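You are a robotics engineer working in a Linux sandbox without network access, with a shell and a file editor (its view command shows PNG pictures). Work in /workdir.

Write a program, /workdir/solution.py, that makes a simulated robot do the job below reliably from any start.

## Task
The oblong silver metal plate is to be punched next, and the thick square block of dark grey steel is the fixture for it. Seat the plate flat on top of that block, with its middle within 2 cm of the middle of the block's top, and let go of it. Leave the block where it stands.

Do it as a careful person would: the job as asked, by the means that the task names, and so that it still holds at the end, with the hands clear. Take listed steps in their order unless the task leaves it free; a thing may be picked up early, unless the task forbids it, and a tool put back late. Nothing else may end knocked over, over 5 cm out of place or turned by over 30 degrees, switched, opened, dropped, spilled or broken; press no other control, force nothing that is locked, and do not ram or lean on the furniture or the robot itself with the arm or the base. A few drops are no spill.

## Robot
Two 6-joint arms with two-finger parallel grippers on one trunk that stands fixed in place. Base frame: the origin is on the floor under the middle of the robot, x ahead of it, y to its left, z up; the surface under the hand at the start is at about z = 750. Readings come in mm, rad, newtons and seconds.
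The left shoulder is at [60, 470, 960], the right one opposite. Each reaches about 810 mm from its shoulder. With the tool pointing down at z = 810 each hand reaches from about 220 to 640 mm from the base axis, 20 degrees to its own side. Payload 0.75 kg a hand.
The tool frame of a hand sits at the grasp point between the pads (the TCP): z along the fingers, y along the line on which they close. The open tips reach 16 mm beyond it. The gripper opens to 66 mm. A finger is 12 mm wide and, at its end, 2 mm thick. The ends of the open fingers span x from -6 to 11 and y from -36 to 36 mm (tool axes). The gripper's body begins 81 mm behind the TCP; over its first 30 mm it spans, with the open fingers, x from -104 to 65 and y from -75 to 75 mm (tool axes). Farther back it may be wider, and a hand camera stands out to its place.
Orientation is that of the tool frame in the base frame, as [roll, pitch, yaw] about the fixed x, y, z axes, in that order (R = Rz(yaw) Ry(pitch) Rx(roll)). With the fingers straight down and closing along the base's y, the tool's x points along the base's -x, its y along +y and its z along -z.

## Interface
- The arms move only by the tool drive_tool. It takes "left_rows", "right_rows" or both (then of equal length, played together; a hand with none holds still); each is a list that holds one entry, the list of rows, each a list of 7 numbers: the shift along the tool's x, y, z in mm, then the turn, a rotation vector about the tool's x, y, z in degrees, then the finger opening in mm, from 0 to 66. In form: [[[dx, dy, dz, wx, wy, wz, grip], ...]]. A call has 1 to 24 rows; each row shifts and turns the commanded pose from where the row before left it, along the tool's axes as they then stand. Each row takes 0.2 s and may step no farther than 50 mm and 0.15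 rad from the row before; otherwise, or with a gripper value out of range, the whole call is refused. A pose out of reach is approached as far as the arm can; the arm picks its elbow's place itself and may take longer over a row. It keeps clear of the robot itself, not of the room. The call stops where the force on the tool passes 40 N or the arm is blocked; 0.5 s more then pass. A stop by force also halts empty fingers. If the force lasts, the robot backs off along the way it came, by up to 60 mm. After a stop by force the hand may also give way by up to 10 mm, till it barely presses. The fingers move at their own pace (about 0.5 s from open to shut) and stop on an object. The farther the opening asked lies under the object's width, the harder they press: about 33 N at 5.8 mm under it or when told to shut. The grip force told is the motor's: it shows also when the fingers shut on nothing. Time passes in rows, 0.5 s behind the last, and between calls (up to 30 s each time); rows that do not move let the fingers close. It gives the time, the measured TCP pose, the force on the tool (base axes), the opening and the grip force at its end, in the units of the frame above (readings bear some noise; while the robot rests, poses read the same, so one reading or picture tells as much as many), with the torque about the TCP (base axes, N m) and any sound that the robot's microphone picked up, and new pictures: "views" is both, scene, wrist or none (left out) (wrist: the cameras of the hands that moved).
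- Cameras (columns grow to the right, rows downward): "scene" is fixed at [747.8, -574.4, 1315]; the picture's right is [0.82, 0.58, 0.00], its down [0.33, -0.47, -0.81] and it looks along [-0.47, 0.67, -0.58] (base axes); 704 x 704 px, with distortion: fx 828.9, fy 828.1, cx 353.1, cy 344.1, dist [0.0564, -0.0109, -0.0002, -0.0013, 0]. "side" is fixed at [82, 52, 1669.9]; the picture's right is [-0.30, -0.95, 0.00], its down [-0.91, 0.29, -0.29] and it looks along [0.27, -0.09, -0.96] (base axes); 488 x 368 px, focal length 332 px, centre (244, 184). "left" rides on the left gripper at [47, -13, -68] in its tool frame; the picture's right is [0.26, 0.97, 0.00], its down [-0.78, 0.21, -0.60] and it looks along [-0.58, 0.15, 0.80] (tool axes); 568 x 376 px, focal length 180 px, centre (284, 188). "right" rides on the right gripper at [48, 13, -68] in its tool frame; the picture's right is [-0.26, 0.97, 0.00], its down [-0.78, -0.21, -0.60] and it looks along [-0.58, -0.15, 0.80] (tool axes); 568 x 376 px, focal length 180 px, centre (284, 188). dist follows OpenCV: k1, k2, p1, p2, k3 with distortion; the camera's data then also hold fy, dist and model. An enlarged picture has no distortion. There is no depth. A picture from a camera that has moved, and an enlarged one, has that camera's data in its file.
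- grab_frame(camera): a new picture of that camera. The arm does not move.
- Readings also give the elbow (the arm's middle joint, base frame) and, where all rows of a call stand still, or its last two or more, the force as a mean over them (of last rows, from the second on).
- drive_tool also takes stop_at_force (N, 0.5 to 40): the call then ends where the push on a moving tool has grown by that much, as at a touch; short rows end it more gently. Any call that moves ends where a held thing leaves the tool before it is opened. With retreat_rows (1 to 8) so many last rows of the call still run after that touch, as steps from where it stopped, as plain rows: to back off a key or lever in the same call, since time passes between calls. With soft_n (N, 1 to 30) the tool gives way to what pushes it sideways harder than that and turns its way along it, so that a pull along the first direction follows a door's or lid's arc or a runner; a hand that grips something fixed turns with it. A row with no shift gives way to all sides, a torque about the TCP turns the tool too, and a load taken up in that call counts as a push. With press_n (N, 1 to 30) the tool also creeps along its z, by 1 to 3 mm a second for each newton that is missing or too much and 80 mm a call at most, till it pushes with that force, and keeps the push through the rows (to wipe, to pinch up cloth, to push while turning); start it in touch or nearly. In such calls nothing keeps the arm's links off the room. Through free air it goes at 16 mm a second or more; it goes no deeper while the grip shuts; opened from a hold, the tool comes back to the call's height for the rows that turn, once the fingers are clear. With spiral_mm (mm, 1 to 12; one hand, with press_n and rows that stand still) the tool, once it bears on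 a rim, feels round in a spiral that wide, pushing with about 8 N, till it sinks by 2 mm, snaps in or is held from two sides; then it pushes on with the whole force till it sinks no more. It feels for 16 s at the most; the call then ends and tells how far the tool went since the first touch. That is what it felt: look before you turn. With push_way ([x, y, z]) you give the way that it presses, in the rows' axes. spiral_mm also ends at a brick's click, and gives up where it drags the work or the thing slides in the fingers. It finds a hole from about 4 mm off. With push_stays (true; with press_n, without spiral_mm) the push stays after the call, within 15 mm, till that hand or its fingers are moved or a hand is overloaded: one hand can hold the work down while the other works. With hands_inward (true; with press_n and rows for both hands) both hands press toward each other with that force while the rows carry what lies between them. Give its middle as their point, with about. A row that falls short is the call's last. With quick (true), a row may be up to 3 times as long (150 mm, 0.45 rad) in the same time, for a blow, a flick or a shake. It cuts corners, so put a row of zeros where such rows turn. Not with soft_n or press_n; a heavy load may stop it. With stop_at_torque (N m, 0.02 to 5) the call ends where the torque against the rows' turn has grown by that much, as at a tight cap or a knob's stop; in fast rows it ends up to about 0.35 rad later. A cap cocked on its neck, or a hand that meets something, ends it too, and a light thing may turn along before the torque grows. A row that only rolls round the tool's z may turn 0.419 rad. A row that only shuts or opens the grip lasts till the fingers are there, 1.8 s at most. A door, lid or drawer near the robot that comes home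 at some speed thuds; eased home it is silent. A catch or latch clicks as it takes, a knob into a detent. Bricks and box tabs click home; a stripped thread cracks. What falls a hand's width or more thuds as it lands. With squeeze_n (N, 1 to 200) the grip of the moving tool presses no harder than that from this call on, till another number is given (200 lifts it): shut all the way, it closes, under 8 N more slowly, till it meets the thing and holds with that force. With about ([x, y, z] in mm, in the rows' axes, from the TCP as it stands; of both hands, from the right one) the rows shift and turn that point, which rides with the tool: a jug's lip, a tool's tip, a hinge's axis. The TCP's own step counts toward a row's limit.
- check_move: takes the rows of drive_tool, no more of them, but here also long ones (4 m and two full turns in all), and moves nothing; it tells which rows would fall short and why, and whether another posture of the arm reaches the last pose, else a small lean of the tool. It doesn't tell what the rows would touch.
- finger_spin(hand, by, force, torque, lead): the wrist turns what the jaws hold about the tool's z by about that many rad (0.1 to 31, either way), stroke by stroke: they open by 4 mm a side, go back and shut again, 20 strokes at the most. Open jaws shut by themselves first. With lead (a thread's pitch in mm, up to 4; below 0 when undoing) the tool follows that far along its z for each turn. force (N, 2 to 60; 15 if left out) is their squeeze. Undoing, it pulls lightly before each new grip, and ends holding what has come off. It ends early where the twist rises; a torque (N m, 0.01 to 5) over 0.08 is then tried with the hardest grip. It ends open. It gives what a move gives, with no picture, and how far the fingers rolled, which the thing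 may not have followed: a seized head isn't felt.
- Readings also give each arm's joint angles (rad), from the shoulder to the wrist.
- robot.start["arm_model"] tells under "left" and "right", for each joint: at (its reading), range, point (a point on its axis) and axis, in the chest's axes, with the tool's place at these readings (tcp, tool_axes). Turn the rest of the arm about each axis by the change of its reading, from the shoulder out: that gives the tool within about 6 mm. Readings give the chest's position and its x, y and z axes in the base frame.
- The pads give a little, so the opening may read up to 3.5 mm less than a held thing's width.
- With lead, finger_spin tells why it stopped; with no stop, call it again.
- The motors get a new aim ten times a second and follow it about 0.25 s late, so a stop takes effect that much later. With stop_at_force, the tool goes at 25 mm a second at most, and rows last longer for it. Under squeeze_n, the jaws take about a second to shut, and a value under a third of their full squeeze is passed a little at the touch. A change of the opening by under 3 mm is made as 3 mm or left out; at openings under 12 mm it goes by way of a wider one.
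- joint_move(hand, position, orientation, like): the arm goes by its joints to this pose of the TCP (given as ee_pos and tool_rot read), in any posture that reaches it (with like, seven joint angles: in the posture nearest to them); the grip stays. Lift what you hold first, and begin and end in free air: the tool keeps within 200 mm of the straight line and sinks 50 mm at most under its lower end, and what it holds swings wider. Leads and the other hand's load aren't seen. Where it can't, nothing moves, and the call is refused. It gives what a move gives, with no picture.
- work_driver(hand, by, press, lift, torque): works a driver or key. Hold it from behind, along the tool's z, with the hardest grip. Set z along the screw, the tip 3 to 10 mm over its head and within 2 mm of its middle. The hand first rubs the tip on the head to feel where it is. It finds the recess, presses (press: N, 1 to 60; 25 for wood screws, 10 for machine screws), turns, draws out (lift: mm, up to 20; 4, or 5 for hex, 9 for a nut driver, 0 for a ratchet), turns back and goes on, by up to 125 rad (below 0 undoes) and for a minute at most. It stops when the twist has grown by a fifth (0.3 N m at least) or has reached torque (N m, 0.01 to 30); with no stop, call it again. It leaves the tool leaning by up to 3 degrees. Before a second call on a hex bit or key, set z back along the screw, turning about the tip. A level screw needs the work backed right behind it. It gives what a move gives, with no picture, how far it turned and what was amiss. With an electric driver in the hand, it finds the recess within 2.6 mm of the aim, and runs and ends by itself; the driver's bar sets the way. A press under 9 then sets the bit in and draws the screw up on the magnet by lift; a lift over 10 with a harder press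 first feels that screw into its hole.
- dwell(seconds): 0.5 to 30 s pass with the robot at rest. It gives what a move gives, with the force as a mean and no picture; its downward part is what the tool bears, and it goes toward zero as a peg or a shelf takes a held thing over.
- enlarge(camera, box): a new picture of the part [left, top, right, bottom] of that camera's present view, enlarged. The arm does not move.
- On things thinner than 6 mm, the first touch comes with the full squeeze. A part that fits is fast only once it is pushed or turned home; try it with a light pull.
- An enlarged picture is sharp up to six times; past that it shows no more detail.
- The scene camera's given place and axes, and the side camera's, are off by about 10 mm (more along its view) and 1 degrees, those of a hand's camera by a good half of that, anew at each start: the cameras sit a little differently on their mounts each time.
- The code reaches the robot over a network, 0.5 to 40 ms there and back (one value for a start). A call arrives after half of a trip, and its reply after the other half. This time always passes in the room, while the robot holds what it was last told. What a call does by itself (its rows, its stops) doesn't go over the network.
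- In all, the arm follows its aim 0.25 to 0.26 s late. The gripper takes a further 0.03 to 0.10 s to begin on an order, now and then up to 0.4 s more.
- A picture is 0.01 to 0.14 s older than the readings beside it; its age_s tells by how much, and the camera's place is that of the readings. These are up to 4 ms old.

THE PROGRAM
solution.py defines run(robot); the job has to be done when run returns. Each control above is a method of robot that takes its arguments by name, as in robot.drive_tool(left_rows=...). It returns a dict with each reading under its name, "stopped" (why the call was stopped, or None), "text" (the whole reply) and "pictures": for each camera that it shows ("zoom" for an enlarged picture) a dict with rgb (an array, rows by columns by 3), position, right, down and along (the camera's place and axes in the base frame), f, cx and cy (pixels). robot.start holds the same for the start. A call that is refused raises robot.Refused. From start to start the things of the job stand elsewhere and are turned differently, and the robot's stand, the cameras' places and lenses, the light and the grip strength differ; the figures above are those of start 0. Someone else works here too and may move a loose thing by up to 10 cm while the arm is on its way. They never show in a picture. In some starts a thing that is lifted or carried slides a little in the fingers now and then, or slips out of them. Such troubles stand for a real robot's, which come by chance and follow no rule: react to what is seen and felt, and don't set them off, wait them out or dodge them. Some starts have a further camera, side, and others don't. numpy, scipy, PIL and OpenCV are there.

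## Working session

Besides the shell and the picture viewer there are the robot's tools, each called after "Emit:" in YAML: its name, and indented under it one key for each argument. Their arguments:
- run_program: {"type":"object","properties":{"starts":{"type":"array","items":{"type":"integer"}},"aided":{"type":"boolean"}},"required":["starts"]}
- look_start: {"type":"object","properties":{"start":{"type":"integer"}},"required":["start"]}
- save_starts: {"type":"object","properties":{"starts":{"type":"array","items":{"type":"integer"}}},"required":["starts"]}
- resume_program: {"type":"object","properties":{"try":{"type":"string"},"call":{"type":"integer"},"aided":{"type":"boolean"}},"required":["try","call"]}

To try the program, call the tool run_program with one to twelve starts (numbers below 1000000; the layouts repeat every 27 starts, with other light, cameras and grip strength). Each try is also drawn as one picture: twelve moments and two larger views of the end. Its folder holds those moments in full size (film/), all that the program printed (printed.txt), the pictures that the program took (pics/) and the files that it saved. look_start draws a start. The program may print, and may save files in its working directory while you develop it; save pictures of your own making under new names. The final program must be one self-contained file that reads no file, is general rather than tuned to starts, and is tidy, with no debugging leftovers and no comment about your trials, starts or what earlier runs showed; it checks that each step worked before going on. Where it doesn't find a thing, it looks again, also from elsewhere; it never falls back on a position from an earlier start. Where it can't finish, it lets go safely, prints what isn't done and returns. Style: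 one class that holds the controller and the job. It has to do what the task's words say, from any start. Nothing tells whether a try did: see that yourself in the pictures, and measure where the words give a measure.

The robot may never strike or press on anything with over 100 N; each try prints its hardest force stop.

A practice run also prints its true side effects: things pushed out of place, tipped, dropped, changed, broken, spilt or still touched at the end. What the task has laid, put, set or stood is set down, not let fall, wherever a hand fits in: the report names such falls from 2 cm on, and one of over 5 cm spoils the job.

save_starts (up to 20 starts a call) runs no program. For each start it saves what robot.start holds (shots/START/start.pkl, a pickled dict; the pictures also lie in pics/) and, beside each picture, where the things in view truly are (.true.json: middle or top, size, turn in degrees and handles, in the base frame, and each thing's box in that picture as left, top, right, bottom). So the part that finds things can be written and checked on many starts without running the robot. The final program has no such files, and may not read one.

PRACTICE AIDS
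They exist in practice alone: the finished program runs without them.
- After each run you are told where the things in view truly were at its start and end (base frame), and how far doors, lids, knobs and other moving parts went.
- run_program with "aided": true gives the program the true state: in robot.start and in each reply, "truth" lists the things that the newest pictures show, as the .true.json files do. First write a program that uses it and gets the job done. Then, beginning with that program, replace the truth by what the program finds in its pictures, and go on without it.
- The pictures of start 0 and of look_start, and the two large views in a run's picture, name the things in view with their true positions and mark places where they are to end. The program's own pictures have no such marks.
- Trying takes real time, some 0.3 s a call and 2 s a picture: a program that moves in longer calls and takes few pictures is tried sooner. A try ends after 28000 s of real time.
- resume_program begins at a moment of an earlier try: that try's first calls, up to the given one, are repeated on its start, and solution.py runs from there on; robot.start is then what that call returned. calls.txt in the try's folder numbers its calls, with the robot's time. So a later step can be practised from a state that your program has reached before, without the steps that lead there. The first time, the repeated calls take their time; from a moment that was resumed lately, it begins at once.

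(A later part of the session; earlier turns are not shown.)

```bash
cd /workdir; sed -n 1,420p dev/cls.py
```

```text
class PlateSeater:
    """Finds the plate and the block, lowers the plate into the block's pocket and works it home."""

    def __init__(self, robot):
        self.robot, self.now = robot, robot.start
        self.pictures = dict(robot.start["pictures"])
        self.known = {"plate": None, "block": None}
        self.held = None  # the plate's pose in the tool frame while it is gripped
        self.arms = {}
        chest = frame(np.array(self.now["chest axes"]).T, self.now["chest position"])
        for hand in HANDS:
            model = self.now["arm_model"][hand]
            at, axes = np.array(model["at"])[JOINTS], np.array(model["axis"])[JOINTS] @ chest[:3, :3].T
            self.arm = self.arms[hand] = SimpleNamespace(
                name=hand, at=at, aim=at, grip=OPEN, tip=FINGERTIP, limits=np.array(model["range"])[JOINTS],
                points=apply(chest, model["point"])[JOINTS], axes=axes / np.linalg.norm(axes, axis=1, keepdims=True),
                tool=chest @ frame(Rotation.from_matrix(np.array(model["tool_axes"]).T).as_matrix(), model["tcp"]))
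            self.arm.mount = relative(self.pose(), camera_pose(self.pictures[hand]))
            self.arm.shots = [(self.pictures[hand], self.pose())]

    # The working arm's geometry

    def reading(self, name):
        return self.now[f"{self.arm.name}_{name}"]

    def pose(self):
        return frame(Rotation.from_euler("xyz", self.reading("tool_rot")).as_matrix(), self.reading("ee_pos"))

    def forward(self, q, point=(0, 0, 0)):
        """The tool's pose at these joint angles, and the Jacobian of one of its points."""
        arm, T, axes, points = self.arm, np.eye(4), [], []
        for axis, pivot, R in zip(arm.axes, arm.points, turn(arm.axes * (q - arm.at)[:, None])):
            axes.append(T[:3, :3] @ axis)
            points.append(apply(T, pivot))
            T = T @ frame(R, pivot - R @ pivot)
        T = T @ arm.tool
        return T, np.hstack([np.cross(axes, apply(T, point) - points), axes]).T

    def joints(self):
        """The joint angles that agree best with both their own readings and the tool's."""
        read, weights = np.array(self.reading("joint angles"))[JOINTS], np.array([1, 1, 1, 200, 200, 200])
        T, J = self.forward(read)
        return read + damped_step(J, difference(self.pose(), T), weights, np.full(6, 200))

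    def posture(self, T):
        """The joint angles for this tool pose, with the elbow up and the wrist bent down, or None."""
        arm = self.arm
        to, start = T[:2, 3] - arm.points[0, :2], arm.tool[:2, 3] - arm.points[0, :2]
        q = np.array([arm.at[0] + arm.axes[0, 2] * np.angle(complex(*to) / complex(*start)), 0.6, 1.3, 0, 1, 0])
        F, J = self.forward(q)
        q[-1] = yaw_of(relative(F, T)) * (J[3:, -1] @ F[:3, 2])
        for _ in range(25):
            F, J = self.forward(q)
            step = np.linalg.lstsq(J, difference(T, F), rcond=None)[0]
            if abs(step).max() < 1e-5:
                free = ((q > arm.limits[:, 0] + 0.06) & (q < arm.limits[:, 1] - 0.06)).all()
                return q if free and q[WRIST_PITCH] > 0.15 and abs(q[FOREARM]) < 1.6 else None
            q = q + step * min(1, 0.3 / abs(step).max())
        return None

    def reach(self, T, lean, back=0):
        """The tool pose that puts the fingertips at T, or so far back from it, leaning along its x."""
        return T @ pitched(-lean) @ FINGERS_DOWN @ level(*(-self.arm.tip - back * UP))

    def strain(self, T):
        """How awkward this tool pose is for the arm; infinite where it is out of reach or too near the plinth."""
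        q, body = self.posture(T), apply(T, GRIPPER_BODY)
        if q is None or ((body[:, 0] < PLINTH_FRONT + 15) & (body[:, 2] < PLINTH_TOP + 15)).any():
            return np.inf
        return (np.radians(tilt_of(T @ FINGERS_DOWN)) + 0.2 * abs(q[FOREARM]) + 0.05 * abs(q[-1])
                + 1.2 * max(1.3 - q[ELBOW], 0) + 4 * max(0.9 - q[ELBOW], 0) + 3 * max(0.35 - q[WRIST_PITCH], 0))

    def stances(self, T, back=0, dip=0.0):
        """The strain of reaching for T with each lean from each of its four sides."""
        return {(lean, k): self.strain(self.reach(T @ quarter(k), lean - dip, back)) for lean in LEANS for k in range(4)}

    def stance(self, T, back=0):
        """The easiest lean for reaching for T, and the quarter turn to go with it."""
        stances = self.stances(T, back)
        if min(stances.values()) == np.inf:
            raise RuntimeError("a thing lies out of reach")
        return min(stances, key=stances.get)

    def distance(self, hand, T):
        return np.linalg.norm(T[:2, 3] - self.arms[hand].points[SHOULDER, :2])

    # Moving

    def send(self, aims):
        """Command the joints to these aims in turn, in rows of the size that the robot takes."""
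        arm, steps = self.arm, []
        for start, aim in zip([arm.aim, *aims], aims):
            shift, swing = np.linalg.norm((self.forward(start)[1] @ (aim - start)).reshape(2, 3), axis=1)
            count = int(max(shift / 36, swing / 0.11, abs(aim - start).max() / 0.12)) + 1
            steps += list(np.linspace(start, aim, count + 1)[1:])
        for i in range(0, len(steps), 24):
            poses = [self.forward(q)[0] for q in [arm.aim, *steps[i:i + 24]]]
            rows = [[*D[:3, 3].tolist(), *Rotation.from_matrix(D[:3, :3]).as_rotvec(degrees=True).tolist(), arm.grip]
                    for D in map(relative, poses, poses[1:])]
            self.now = self.robot.drive_tool(**{f"{arm.name}_rows": [rows]})
            arm.aim = self.joints() if self.now["stopped"] else steps[i:i + 24][-1]
            if self.held is not None:
                self.known["plate"] = self.pose() @ self.held
            if self.now["stopped"]:
                raise RuntimeError(f"the arm was stopped: {self.now['stopped']}")

    def move(self, T):
        """Take the tool straight to T, each joint's aim ahead of it by what its friction takes."""
        start, goal = self.joints(), self.posture(T)
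        if goal is None:
            raise RuntimeError("a pose is out of reach")
        line = np.linspace(self.pose()[:3, 3], T[:3, 3], int(np.linalg.norm(difference(T, self.pose())[:3]) / 25) + 3)
        last, ahead, aims = start, self.arm.aim - start, []
        for q, place in zip(np.linspace(start, goal, len(line))[1:], line[1:]):
            for _ in range(3):
                F, J = self.forward(q)
                q[:3] += np.linalg.solve(J[:3, :3], place - F[:3, 3])
            wanted = np.select([q < last - 4e-4, q > last + 4e-4], FRICTION, ahead)
            aims += [last + wanted] * int(abs(wanted - ahead).max() > 0.012) + [q + wanted]
            last, ahead = q, wanted
        self.send(aims + aims[-1:])
        if np.linalg.norm(difference(T, self.pose())[:3]) > 20:
            raise RuntimeError("the hand fell short of its place")

    def creep(self, T, point, tolerance, steps=14):
        """Lead a point of the tool to its place in T by small steps, never upward. True if it came to bear on something.

        The tolerances hold along the hand's heading, across it and downward.
        """
        axes, lowest, pushed = turn(UP * yaw_of(T @ FINGERS_DOWN)), np.inf, 0
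        for _ in range(steps):
            here = self.pose() @ level(*point)
            if here[2, 3] < lowest - 0.5:
                lowest, pushed = here[2, 3], 0
            error = difference(T @ level(*point), here)
            error[2] = min(error[2], 0) if pushed < 6 else 0
            if (abs(error[:3] @ axes) < tolerance).all() and abs(error[5]) < 0.009:
                break
            wanted = np.r_[axes @ np.clip(0.6 * error[:3] @ axes, -2, 2), 0.6 * error[3:]]
            J, weights = self.forward(self.joints(), point)[1], np.array([1, 1, 1, 25, 25, 60])
            step = damped_step(J, wanted, weights, np.array([30, 30, 30, 8, 8, 8]))
            if step[SHOULDER] < 0:  # turning the shoulder back would first have to undo its large friction
                step = damped_step(J, wanted, weights, np.array([30, 1e5, 30, 8, 8, 8]))
            self.send([self.arm.aim + step])
            pushed -= wanted[2]
        return pushed >= 6

    def press(self, newtons):
        """Add this much downward push at the fingertips."""
        self.send([self.arm.aim - newtons * self.forward(self.joints(), self.arm.tip)[1][2] / STIFFNESS])

    def lift(self, height):
        """Raise the hand by the shoulder alone, so that it scrapes along nothing."""
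        q = self.joints()
        q[SHOULDER] += height / self.forward(q)[1][2, SHOULDER] + FRICTION[0, SHOULDER]
        self.send([q])

        if opening != self.arm.grip:
            self.arm.grip, self.held = float(opening), None
            self.send([self.arm.aim] * 2)

    def holding(self):
        return self.held is not None and self.reading("opening") > 2.5

    def park(self, hand):
        """Take a hand up and out to its own side."""
        self.arm = self.arms[hand]
        side = self.arm.points[SHOULDER, 1]
        if self.pose()[2, 3] < TABLE + 140:
            self.lift(TABLE + 160 - self.pose()[2, 3])
        if self.pose()[1, 3] / side < 0.9:
            self.move(self.reach(level(390, side, TABLE + 235), 0))

    def work_with(self, hand):
        self.park(HANDS[hand == "left"])
        self.arm = self.arms[hand]

    # Seeing

    def grab(self, camera):
        pic = self.robot.grab_frame(camera=camera)["pictures"][camera]
        if camera in HANDS and self.arm.grip == OPEN:
            self.arm.shots.append((pic, self.tool_in(pic)))
        return pic

    def tool_in(self, pic):
        """Where the tool was when its camera took this picture."""
        return camera_pose(pic) @ np.linalg.inv(self.arm.mount)

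    def zoom(self, camera, T, radius):
        """An enlarged picture of the disc of this radius round T."""
        view = self.pictures[camera]
        if camera in HANDS:
            view = dict(view, **dict(zip(("right", "down", "along", "position"), (self.pose() @ self.arm.mount)[:3].T)))
        size = np.array(view["rgb"].shape[1::-1])
        rim = project(view, [apply(T @ quarter(k / 2), (radius, 0, 0)) for k in range(8)])
        half = np.clip((np.ptp(rim, axis=0) / size).max(), 1 / 6, 1) * size / 2
        middle = np.clip((rim.min(0) + rim.max(0)) / 2, half, size - half)
        box = [int(round(edge)) for edge in (*(middle - half), *(middle + half))]
        return self.robot.enlarge(camera=camera, box=box)["pictures"]["zoom"]

    def measure(self, camera, thing, guess, wide):
        """Note the pose of the thing within wide of the guess, and of the plate if that is near. Gives what was seen."""
        pic, seen = self.zoom(camera, guess, wide + (28 if thing == "plate" else 52)), {}
        plate = guess if thing == "plate" else self.known["plate"]
        if plate is not None and apart(plate, guess) < 70:
            seen["plate"] = fit_plate(pic, plate, wide + 8)
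        if thing == "block":
            seen["block"] = fit_block(pic, guess, wide, seen.get("plate"))
        seen = {name: T for name, T in seen.items() if T is not None}
        self.known.update(seen)
        if self.held is not None and camera in HANDS and "plate" in seen:
            self.held = relative(self.tool_in(pic), seen["plate"])
        return seen

    def look(self, thing, wide, *also):
        """Measure the thing again with the hand's camera, where it was last seen."""
        seen = self.measure(self.arm.name, thing, self.known[thing], wide)
        for name in (thing, *also):
            if name not in seen:
                raise RuntimeError(f"the {name} is not seen where it was")

    def search(self, camera, thing, centre, half):
        """Try the likeliest spots round centre in a new picture. True if the thing is at one of them."""
        heights, rate = ([TABLE + 5], rate_plate) if thing == "plate" else ([TABLE + BLOCK_HIGH, TABLE], rate_block)
        spots = find_squares(self.grab(camera), centre, half, heights, rate, 4.5 if camera in HANDS else 1.5)
        near = (T for T in spots if T[0, 3] > PLINTH_FRONT - 20 and min(self.distance(hand, T) for hand in HANDS) < 760)
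        return any(thing in self.measure(camera, thing, T, 14) for T in islice(near, 6))

    def lookouts(self):
        """The fixed cameras, the same with the arms aside, and last each hand's camera from place to place."""
        fixed = [(camera, (450, 0), 620) for camera in ("scene", "side") if camera in self.pictures]
        yield from fixed
        for hand in HANDS:
            self.park(hand)
        yield from fixed
        for hand, side in zip(HANDS, (1, -1)):
            self.work_with(hand)
            for x, y in ((330, 300), (330, 30), (520, 80), (520, 350)):
                self.move(self.reach(level(x, y * side, TABLE + 10), LEANS[3], 170))
                yield hand, (x, y * side), 220

    def locate(self, thing):
        if not any(self.search(camera, thing, centre, half) for camera, centre, half in self.lookouts()):
            raise RuntimeError(f"the {thing} is nowhere to be seen")

    def inspect(self, thing):
        """Bring the hand's camera over the thing and measure it; forget its place if it is not about there."""
        T, self.known[thing] = self.known[thing], None
        T = level(*T[:2, 3], TABLE + (5 if thing == "plate" else BLOCK_HIGH), yaw_of(T))
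        lean, k = self.stance(T, 110)
        self.move(self.reach(T @ quarter(k), lean, 110))
        if not (self.search(self.arm.name, thing, T[:2, 3], 180) or thing in self.measure(self.arm.name, thing, T, 18)):
            raise RuntimeError(f"the {thing} is not seen where it was")

    # The job

    def survey(self):
        """Find both things, choose the hand, and let its camera measure them and its own fingertips."""
        for thing in self.known:
            if self.known[thing] is None:
                self.locate(thing)
        plate, block = self.known["plate"], self.known["block"]
        self.work_with(min(HANDS, key=lambda hand: (max(self.distance(hand, plate), 690),
                                                    max(self.distance(hand, plate), self.distance(hand, block)))))
        for thing in ("plate", "block") if apart(plate, block) < 100 else ("block", "plate"):
            if thing == "plate" or self.distance(self.arm.name, block) < 700:
                self.inspect(thing)
        self.arm.tip = FINGERTIP + find_fingers(self.arm.shots[-4:])[0]

    def on_block(self):
        """The plate's pose on the block, turned by quarters to its nearest fit."""
        return squared(relative(self.known["block"], self.known["plate"]), np.eye(4))

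    def over_pocket(self):
        T = self.on_block()
        return abs(T[:2, 3]).max() < 9 and abs(T[2, 3]) < 10 and abs(yaw_of(T)) < np.radians(6)

    def seated(self):
        T = self.on_block()
        return abs(T[:2, 3]).max() < 3 and T[2, 3] < PLATE_THICK - 0.35 * POCKET_DEEP and tilt_of(T) < 1.5

    def pick(self):
        """Grip the plate, across its width if that can be done, with a lean that also suits the block."""
        grips, seats = self.stances(self.known["plate"]), self.stances(self.known["block"], dip=DIP)
        costs = {(lean, k): cost + 3 * (k % 2 == 0) + min(FINE_STRAIN + 0.5, *(seats[lean, j] for j in range(4)))
                 for (lean, k), cost in grips.items()}
        lean, k = min(costs, key=costs.get)

        def grasp(height, back=0):
            return self.reach(self.known["plate"] @ quarter(k) @ level(-4, 0, height), lean, back)

        self.set_grip(56)
        for height, back in ((0, 45), (10, 0)):
            self.move(grasp(height, back))
            self.look("plate", 10)
        self.creep(grasp(1), self.arm.tip, (2, 1.5, 2))
        self.creep(grasp(-PLATE_THICK - 4), self.arm.tip, (3, 3, 1), 9)
        self.set_grip(0)
        if abs(self.reading("opening") - PLATE[1 - k % 2]) > 3.5:
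            self.set_grip(56)
            raise RuntimeError("the fingers did not close on the plate")
        self.held = relative(self.pose(), self.known["plate"])
        self.lift(42)
        self.look("plate", 10)
        if not self.holding():
            raise RuntimeError("the plate did not come up")

    def far_edge(self):
        """The middle of the held plate's far lower edge in the tool frame, with x pointing ahead."""
        return squared(self.held, FINGERS_DOWN) @ level(PLATE[1] / 2, 0, -PLATE_THICK)

    def offer(self, T, short, height):
        """The tool pose that holds the plate's far edge, dipped, so far short of the pocket wall of a block at T."""
        return T @ level(POCKET / 2 - short, 0, height) @ pitched(DIP) @ np.linalg.inv(self.far_edge())

    def easiest_side(self, T):
        return min((T @ quarter(k) for k in range(4)), key=lambda side: self.strain(self.offer(side, 0, 0)))

    def carry(self):
        """Bring the plate low over the block, following the block if it stands elsewhere by then."""
        for _ in range(3):
            block = self.known["block"] = self.easiest_side(self.known["block"])
            if self.strain(self.offer(block, 0, 0)) > FINE_STRAIN + 0.5:
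                break
            self.move(self.offer(block, 10, 22))
            if len(self.measure(self.arm.name, "block", block, 16)) == 2:
                return
            if not any(self.search(camera, "block", block[:2, 3], 180) for camera in (self.arm.name, "scene")):
                break
        raise RuntimeError("this grip does not bring the plate to the block")

    def lower(self):
        """Put the plate's far edge on the pocket's floor, close to the wall, and let the rest of it down."""
        self.move(self.offer(self.known["block"], 6, 10))
        for height in (4, 2.5):
            self.look("block", 8, "plate")
            self.creep(self.offer(self.known["block"], 3.5, height), self.far_edge()[:3, 3], (1.2, 0.5, 1.5))
        self.look("block", 8, "plate")
        for short, tolerance in ((2.5, (1.5, 0.8, 1)), (0, (0.5, 0.8, 9))):
            self.creep(self.offer(self.known["block"], short, -POCKET_DEEP - 4), self.far_edge()[:3, 3], tolerance, 8)
        self.look("block", 8, "plate")
        if not self.holding() or not self.over_pocket():
            raise RuntimeError("the plate did not come down over the pocket")
        self.set_grip(52)
        self.lift(20)

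    def work_home(self):
        """Press and slide the plate toward its low side with shut fingertips, till it lies on the pocket's floor."""
        lean, k = self.stance(self.known["block"])
        self.known["block"] = self.known["block"] @ quarter(k)
        for newtons in (4, 6, 8, 10, 12, 12, None):
            self.set_grip(OPEN)
            self.move(self.reach(self.known["block"] @ level(0, 0, 10), lean, 35))
            self.look("block", 12, "plate")
            if self.seated():
                return
            if newtons is None or not self.over_pocket():
                raise RuntimeError("the plate does not lie flat in the pocket")
            block, plate = self.known["block"], self.on_block()
            low = plate[:2, 2] if tilt_of(plate) > 1.5 else -plate[:2, 3]
            low = low / np.linalg.norm(low)
            spot = block @ level(*(plate[:2, 3] - 9 * low), plate[2, 3])
            self.set_grip(0)
            self.move(self.reach(spot @ level(0, 0, 9), lean))
            if self.creep(self.reach(spot @ level(0, 0, -8), lean), self.arm.tip, (3, 2, 1)):
                self.press(newtons)
                slide = apply(block, [*(2 * low - plate[:2, 3]), 0]) - block[:3, 3]
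                self.creep(level(*slide) @ self.pose(), self.arm.tip, (0.5, 0.5, 9), 8)
            self.lift(15)

    def set_aside(self):
        """Lay the held plate on a bright, bare stretch of the table that both hands reach."""
        pic = self.grab("scene")

        def clutter(T):
            view, seen = top_view(pic, T, 55, 2)
            return np.ptp(view) - view.min() + 0.002 * max(self.distance(hand, T) for hand in HANDS) + 9 * (not seen.all())

        spot = self.easiest_side(min((level(x, y, TABLE) for x in range(280, 450, 20) for y in range(-140, 141, 20)), key=clutter))
        for height in (40, 12):
            self.move(self.offer(spot, 0, height))
        if not self.creep(self.offer(spot, 0, -25), self.far_edge()[:3, 3], (9, 9, 1), 24):
            raise RuntimeError("the plate did not come to rest on the table")
        self.set_grip(56)
        self.lift(30)

    def free_hand(self):
        """Get the hand empty, open and off the table."""
        if self.pose()[2, 3] < TABLE + 50:
            self.lift(TABLE + 60 - self.pose()[2, 3])
        if self.holding():
            self.set_aside()
        self.set_grip(OPEN)

    def attempt(self):
        self.free_hand()
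        self.survey()
        if not self.over_pocket():
            self.pick()
            self.carry()
            self.lower()
        self.work_home()

    def succeeds(self, step):
        try:
            step()
        except (RuntimeError, self.robot.Refused) as setback:
            self.setback = setback
            print(f"Setback: {setback}.")
            return False
        return True

    def withdraw(self):
        self.free_hand()
        self.park(self.arm.name)
```

```bash
cd /workdir; sed -n 421,900p dev/cls.py; cat dev/dbg.py
```

```text
    def run(self):
        done = any(self.succeeds(self.attempt) for _ in range(8))
        clear = any(self.succeeds(self.withdraw) for _ in range(3))
        print("The plate is seated in the block." if done else "Not done: the plate is not seated flat in the block.")
        if not clear:
            print("Not done: the hand is not clear of the work.")


def run(robot):
    PlateSeater(robot).run()


import pickle, time, traceback
np.set_printoptions(precision=1, suppress=True, linewidth=220)
LOG, TRUTH, VERBOSE = [], {}, True
import builtins
TRACE = []
def print(*a):
    line = ' '.join(map(str, a)); TRACE.append(line)
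    if line[:1] not in ' [': builtins.print(line)
def eul(T): return np.degrees(Rotation.from_matrix(T[:3, :3]).as_euler('ZYX'))
class Spy:
    def __init__(s, robot): s.r = robot; s.n = 0; s.t = 0; s.note(robot.start)
    def note(s, o):
        for t in o.get('truth', []): TRUTH[t['name']] = t
        s.t = o.get('time', s.t)
    def __getattr__(s, name):
        f = getattr(s.r, name)
        if name in ('start', 'Refused'): return f
        def g(**k):
            o = f(**k); s.n += 1; s.note(o); return o
        return g
def tp():
    if not TRUTH: return ''
    t = TRUTH.get('oblong blank backup plate'); b = TRUTH.get('steel punching block')
    return f"TRUE {t['centre']} {t['yaw']} {t['tilt']} B {b['centre'][:2]} {b['yaw']}" if t and b else ''
def wrap(name, after=None, before=False):
    f = getattr(PlateSeater, name)
    def g(s, *a, **k):
        if before: print(f'[{s.robot.n} {s.robot.t:.0f}s] == {name}', *[x for x in a if isinstance(x, str)], s.arm.name)
        r = f(s, *a, **k)
        if after: after(s, r, *a, **k)
        return r
    setattr(PlateSeater, name, g)
for n in 'locate inspect pick carry lower work_home set_aside withdraw'.split(): wrap(n, before=True)
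def a_zoom(s, pic, cam, T, radius): LOG.append(dict(tag=str(s.robot.n), cam=cam, pic=pic, guess=T, radius=radius, known=dict(s.known), truth=dict(TRUTH)))
wrap('zoom', a_zoom)
def a_grab(s, pic, cam): LOG.append(dict(tag=str(s.robot.n), cam=cam, pic=pic, grab=True, tool=s.tool_in(pic) if cam in HANDS else None, known=dict(s.known), truth=dict(TRUTH)))
wrap('grab', a_grab)
def a_measure(s, seen, cam, thing, guess, wide):
    line = f'  see#{s.robot.n} {cam} {thing}'
    if not seen: line += f' NONE at {guess[:3, 3]}'
    elif len(seen) == 2: D = s.on_block(); line += f' B {seen["block"][:3, 3]} {eul(seen["block"])} rel {D[:3, 3]} {eul(D)}'
    else:
        for n, T in seen.items(): line += f' {n[0].upper()} {T[:3, 3]} {eul(T)}'
    if s.held is not None: line += f' tip {apply(np.linalg.inv(squared(s.held, FINGERS_DOWN)), s.arm.tip)}'
    print(line, tp())
wrap('measure', a_measure)
def a_move(s, r, T):
    e = difference(s.pose(), T)
    if VERBOSE: print('  move', T[:3, 3].round(), 'lean', round(tilt_of(T @ FINGERS_DOWN)), 'miss', e[:3], np.degrees(e[3:]), 'lag', ((s.arm.aim - s.joints()) * 1e3).round().astype(int), 'F', s.reading('ft_force'))
wrap('move', a_move)
_creep = PlateSeater.creep
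def creep(s, T, point, tol, *a):
    n = s.robot.n; r = _creep(s, T, point, tol, *a)
    e = difference(T @ level(*point), s.pose() @ level(*point))
    if VERBOSE: print('  creep', s.robot.n - n, r, 'left', e[:3] @ turn(UP * yaw_of(T @ FINGERS_DOWN)), np.degrees(e[3:]), 'lag', ((s.arm.aim - s.joints()) * 1e3).round().astype(int), 'F', s.reading('ft_force'))
    return r
PlateSeater.creep = creep
wrap('set_grip', lambda s, r, o: o < 60 and print('  grip', o, s.reading('opening'), s.reading('finger_force')))
wrap('press', lambda s, r, o: print('  press', o, s.reading('ft_force')))
_ff = find_fingers
def find_fingers(shots):
    r = _ff(shots); print('  fingers', r[0], round(r[1], 2), 'singles', *[f'{a} {b:.2f}' for a, b in (_ff([x]) for x in shots)]); return r
def run(robot):
    spy = Spy(robot)
    try: PlateSeater(spy).run()
    except Exception: traceback.print_exc(); print(traceback.format_exc())
    finally:
        print('calls', spy.n, 'time', spy.t); pickle.dump(LOG, open('log.pkl', 'wb')); open('trace.txt', 'w').write('\n'.join(TRACE) + '\n')
```

```bash
cd /workdir; ls runs; cat runs/011_start1/trace.txt | cut -c1-260
```

```text
003_start0
004_start0
005_start0
006_start7
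007_start7
008_start7
009_start7
010_start0
011_start1
011_start13
011_start17
011_start22
011_start26
011_start8
[0 0s] == locate plate right
  see#2 scene plate P [ 566.9 -139.4  739. ] [142.7  -0.9   0.4] TRUE [583.0, -148.0, 753.0] 143.0 0 B [272.0, -141.0] -51.0
[2 0s] == locate block right
  see#4 scene block B [ 253.4 -130.7  759.9] [38.7  0.5  0.9] TRUE [583.0, -148.0, 753.0] 143.0 0 B [272.0, -141.0] -51.0
  move [ 395.  470. 1001.] lean 0 miss [-1.7  0.3 -1.8] [-1.2  0.2 -0.3] lag [ 11   9 -12 -20  -4  19] F [-12.3, -0.8, -3.7]
[5 10s] == inspect block right
  move [ 240. -141.  895.] lean 10 miss [ 1.  -1.7 -2.2] [-0.7 -0.6 -0.1] lag [ -2   3  -7  17  -6 -14] F [-4.8, -12.1, 0.9]
  see#8 right block B [ 277.9 -139.1  767.1] [39.8 -0.9  0.2] TRUE [583.0, -148.0, 753.0] 143.0 0 B [272.0, -141.0] -51.0
[8 14s] == inspect plate right
  move [ 544. -170.  875.] lean 20 miss [-0.2 -2.1 -1.6] [-0.3  0.2 -0.1] lag [ 0  6 -6  8 -1 -5] F [-18.5, -8.7, -0.8]
  see#11 right plate NONE at [ 605.9 -223.4  755. ] TRUE [583.0, -148.0, 753.0] 143.0 0 B [272.0, -141.0] -51.0
  see#12 right plate P [ 593.  -145.3  754.2] [143.4   0.4  -1.2] TRUE [583.0, -148.0, 753.0] 143.0 0 B [272.0, -141.0] -51.0
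  fingers [-0.6 -4.8  1.2] 0.51 singles [-0.8 -5.   2. ] 0.42 [-0.6 -4.6  0.4] 0.68 [-0.6 -4.8  1.2] 0.44
[12 18s] == pick right
  grip 56 56.0 0.0
  move [ 576. -160.  814.] lean 21 miss [ 1.8 -1.  -0.3] [-0.2  0.2  0.3] lag [  1   0  10   6 -19   0] F [-18.7, -8.6, 3.4]
  see#15 right plate P [ 591.6 -146.6  754.2] [143.3   0.5  -1.2] TRUE [583.0, -148.0, 753.0] 143.0 0 B [272.0, -141.0] -51.0
  move [ 584. -149.  782.] lean 21 miss [ 0.4 -2.3  0.1] [-0.3  0.  -0.1] lag [ 4  9 -6  2 -9  2] F [-18.8, -10.8, 5.0]
  see#17 right plate P [ 591.2 -147.1  754.3] [143.3   0.5  -1.2] TRUE [583.0, -148.0, 753.0] 143.0 0 B [272.0, -141.0] -51.0
  creep 5 False left [ 1.4 -0.8  1. ] [ 0.4 -0.4 -0. ] lag [ 2  4  2 13 -8 -6] F [-20.2, -10.3, 3.2]
  creep 6 True left [-1.1  0.5 -7. ] [-0.2  0.2 -0.1] lag [  2  19   8   9 -12   0] F [5.2, 2.2, 13.6]
  grip 0 39.5 27.8
  see#31 right plate P [ 599.1 -140.3  790.3] [143.1   2.3  -3.9] tip [-3.2  0.2 -2.3] TRUE [592.0, -141.0, 788.0] 143.0 3 B [272.0, -141.0] -51.0
[31 34s] == carry right
  move [ 265. -144.  811.] lean 15 miss [ 3.2 -2.7 -0.4] [-0.3 -0.9  0.2] lag [  5 -27   1  32  -1 -18] F [8.2, 12.1, -7.7]
  see#33 right block B [ 277.8 -140.2  768.6] [39.7 -1.7  0.4] rel [-7.9 -3.7 26.8] [ 0.2  6.4 -0.9] tip [-3.2  0.2 -2.2] TRUE [268.0, -150.0, 795.0] 130.0 6 B [272.0, -141.0] -51.0
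[33 38s] == lower right
  move [ 267. -143.  801.] lean 16 miss [ 2.2 -2.6 -0.7] [-0.5 -0.5 -0.2] lag [  4   5  -5  33 -10 -22] F [-4.2, -8.4, 5.5]
  see#35 right block B [ 278.  -140.5  767.7] [39.5 -1.  -0.2] rel [-6.  -3.7 16.3] [-0.1  5.3 -0.2] tip [-3.2  0.2 -2.2] TRUE [269.0, -148.0, 784.0] 129.0 5 B [272.0, -141.0] -51.0
  creep 5 False left [ 0.4  0.3 -0.5] [-0.3  0.3 -0. ] lag [  5   6  -6  35  -2 -24] F [-4.9, -11.2, 2.4]
  see#41 right block B [ 278.  -140.5  767.9] [39.4 -1.  -0.2] rel [-3.8 -0.5 10.5] [0.1 5.7 0. ] tip [-3.2  0.2 -2.2] TRUE [269.0, -144.0, 778.0] 129.0 6 B [272.0, -141.0] -51.0
  creep 1 False left [ 0.3  0.5 -1.1] [-0.2  0.2 -0.1] lag [  5   7  -6  38  -3 -26] F [-4.5, -9.2, 3.4]
  see#43 right block B [ 277.9 -140.5  768. ] [39.5 -1.  -0.1] rel [-3.8 -0.6  9.9] [-0.   5.8 -0.1] tip [-3.2  0.2 -2.2] TRUE [269.0, -144.0, 777.0] 129.0 6 B [272.0, -141.0] -51.0
  creep 8 True left [-2.3 -0.5 -4.8] [-0.3  0.3  0.1] lag [  7  20  -5  39  15 -24] F [-4.1, -10.1, 9.3]
  creep 0 False left [ 0.2 -0.5 -4.8] [-0.3  0.3  0.1] lag [  7  20  -5  39  15 -24] F [-4.1, -10.1, 9.3]
  see#52 right block B [ 277.9 -140.6  767.7] [39.6 -0.7  0.1] rel [0.1 0.6 4.5] [-0.2  5.4 -0.2] tip [-3.2  0.2 -2.2] TRUE [272.0, -141.0, 772.0] 129.0 5 B [272.0, -141.0] -51.0
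  grip 52 52.5 0.0
[54 53s] == work_home right
  move [ 271. -140.  830.] lean 11 miss [ 0.9 -3.1  0.6] [-0.4 -0.6  0.1] lag [ -3 -22 -13  27   4 -21] F [-0.4, -0.8, -9.9]
  see#57 right block B [ 278.1 -140.2  767.3] [39.7 -0.8  0.6] rel [0.1 0.7 2.9] [ 0.1  3.4 -0.2] TRUE [271.0, -141.0, 771.0] 129.0 3 B [272.0, -141.0] -51.0
  grip 0 0.0 22.3
  move [ 269. -142.  797.] lean 11 miss [ 2.5 -1.9  1.6] [-0.2 -0.8  0. ] lag [  0  13   3  29  -5 -21] F [0.9, 3.3, 7.2]
  creep 6 True left [ -1.3   0.9 -11.6] [-0.5  0.3 -0.2] lag [12 27  1 29 -8 -5] F [-5.4, -10.4, 16.5]
  press 4 [-1.4, -8.2, 17.2]
  creep 8 False left [ 1.2 -0.6  0.1] [0. 0. 0.] lag [  2  34  -4  19 -18 -14] F [-13.3, -17.3, 25.9]
  move [ 271. -141.  829.] lean 11 miss [ 1.4 -2.  -0. ] [-0.5 -0.5  0.3] lag [  3 -27  -7  20   1  -9] F [-0.3, -0.2, -10.0]
  see#78 right block B [ 278.9 -139.2  767.3] [39.6 -0.8  0.5] rel [0.3 0.9 1.7] [-0.  0.  0.] TRUE [273.0, -139.0, 770.0] 129.0 0 B [273.0, -140.0] -51.0
  grip 0 0.0 22.0
  move [ 268. -136.  796.] lean 11 miss [ 3.3 -2.   1.3] [-0.4 -0.9  0.1] lag [  3  11   4  29  -6 -19] F [2.8, 3.6, 6.6]
  creep 6 True left [  0.1   0.6 -10.8] [-0.1  0.2 -0.1] lag [  4  23   4  31 -24 -12] F [-4.0, -6.9, 19.7]
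  press 6 [-2.0, -5.8, 26.2]
  creep 8 False left [ 1.1 -1.4 -0. ] [ 0.   0.3 -0.1] lag [-16  37   0  27 -14 -35] F [-12.9, -8.6, 26.9]
  move [ 272. -140.  829.] lean 11 miss [ 1.4 -2.4  0.3] [-0.4 -0.7 -0.1] lag [ -3 -25  -9  27   2 -24] F [-2.0, -0.9, -10.9]
  see#99 right block B [ 280.2 -138.1  767.2] [39.5 -0.8  0.5] rel [0.3 0.7 1.8] [-0.1 -0.  -0. ] TRUE [274.0, -138.0, 770.0] 129.0 0 B [274.0, -139.0] -51.0
  grip 0 0.0 22.4
  move [ 286. -138.  796.] lean 11 miss [ 2.7 -2.1 -0.3] [-0.3 -0.8  0. ] lag [  0   7  -7  31  -3 -23] F [-7.7, -9.2, 5.4]
  creep 7 True left [ -2.   -0.2 -11. ] [-0.3  0.5  0.1] lag [  5  23   0  37  -3 -27] F [-2.0, -4.9, 14.1]
  press 8 [-2.6, -6.9, 18.6]
  creep 8 False left [-0.9  1.  -0. ] [ 0.  -0.   0.2] lag [ 22  34   8  36  21 -10] F [7.1, -2.6, 18.8]
  move [ 273. -138.  829.] lean 11 miss [ 1.6 -1.9  1.3] [-0.3 -0.6  0.2] lag [  3 -23   3  21   2 -11] F [8.3, 10.8, -7.4]
  see#121 right block B [ 279.9 -138.2  767.3] [39.4 -0.8  0.6] rel [0.4 0.9 1.7] [-0.1 -0.  -0. ] TRUE [273.0, -138.0, 770.0] 129.0 0 B [274.0, -139.0] -51.0
  grip 0 0.0 18.9
  move [ 286. -137.  796.] lean 11 miss [ 1.2 -2.7 -0.1] [-0.6 -0.5  0.1] lag [ -2   8  -7  27 -10 -19] F [-7.3, -8.4, 4.7]
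  creep 11 True left [ -2.8  -0.4 -10.8] [-0.5  0.2  0.2] lag [  9  29   5  27  16 -16] F [-0.1, -4.1, 12.0]
  press 10 [3.3, 2.6, 17.7]
  creep 8 False left [ 0.7  0.7 -0. ] [ 0.4 -0.4  0.2] lag [ 21  43  19  33  12 -12] F [4.7, -2.6, 21.3]
  move [ 273. -139.  829.] lean 11 miss [ 2.4 -2.4  2. ] [-0.3 -1.   0.9] lag [  3 -19   0  28   5 -18] F [7.7, 11.1, -7.4]
  see#147 right block B [ 278.9 -138.6  767.2] [39.3 -0.8  0.6] rel [0.3 0.9 1.7] [-0.1 -0.   0. ] TRUE [272.0, -139.0, 770.0] 129.0 0 B [272.0, -139.0] -51.0
  grip 0 0.0 20.2
  move [ 285. -130.  796.] lean 11 miss [ 2.  -2.9  1. ] [-0.4 -0.5 -0.2] lag [  0  11  -8  28  -9 -17] F [-5.4, -8.6, 5.7]
  creep 8 True left [ -2.   -0.7 -10.8] [-0.4  0.4  0.1] lag [  2  27   1  31  -8 -24] F [-5.1, -9.2, 17.3]
Setback: the arm was stopped: stopped in row 1 (right hand): the force on the tool passed its limit at 40 N (the readings are from after the stop); the commanded pose is now the measured one.
[160 142s] == inspect plate right
  move [ 262. -145.  881.] lean 10 miss [ 1.2 -0.4  1.8] [-0.  -0.4 -0. ] lag [  3 -24  -3   4   1  -1] F [1.8, 0.4, -9.2]
  see#163 right plate P [ 278.6 -136.7  768.4] [129.4  -0.4  -0.8] TRUE [272.0, -138.0, 770.0] 129.0 0 B [272.0, -139.0] -51.0
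[163 143s] == inspect block right
  move [ 262. -146.  896.] lean 10 miss [-0.2 -2.1  0.9] [-0.  -0.1 -0.1] lag [ -1 -21 -12   7   3  -6] F [-1.0, 1.3, -10.1]
  see#166 right block B [ 278.6 -137.2  766.8] [39.5 -0.9  0.7] rel [0.5 0.8 1. ] [-0.   0.2  0.2] TRUE [272.0, -138.0, 770.0] 129.0 0 B [272.0, -139.0] -51.0
  fingers [-0.6 -4.6  0.8] 0.61 singles [-0.6 -4.6  0.4] 0.68 [-0.6 -4.8  1.2] 0.44 [-0.6 -4.6  0.6] 0.68 [-0.6 -4.6  0.8] 0.65
[166 145s] == work_home right
  move [ 272. -138.  829.] lean 11 miss [ 1.2 -1.6  0.5] [ 0.1 -0.4  0.4] lag [ 0 12  1  5 -1 -3] F [0.3, 1.5, 5.6]
  see#168 right block B [ 278.5 -138.5  767.2] [39.4 -0.8  0.5] rel [0.4 0.9 1.6] [-0.1 -0.1  0.1] TRUE [272.0, -138.0, 770.0] 129.0 0 B [272.0, -139.0] -51.0
[168 149s] == withdraw right
  move [ 394. -465. 1002.] lean 0 miss [-1.6  0.7 -1. ] [0.8 0.1 0. ] lag [  4  11 -12 -10   5   6] F [-13.1, 1.7, -6.0]
The plate is seated in the block.
calls 170 time 154.7
```

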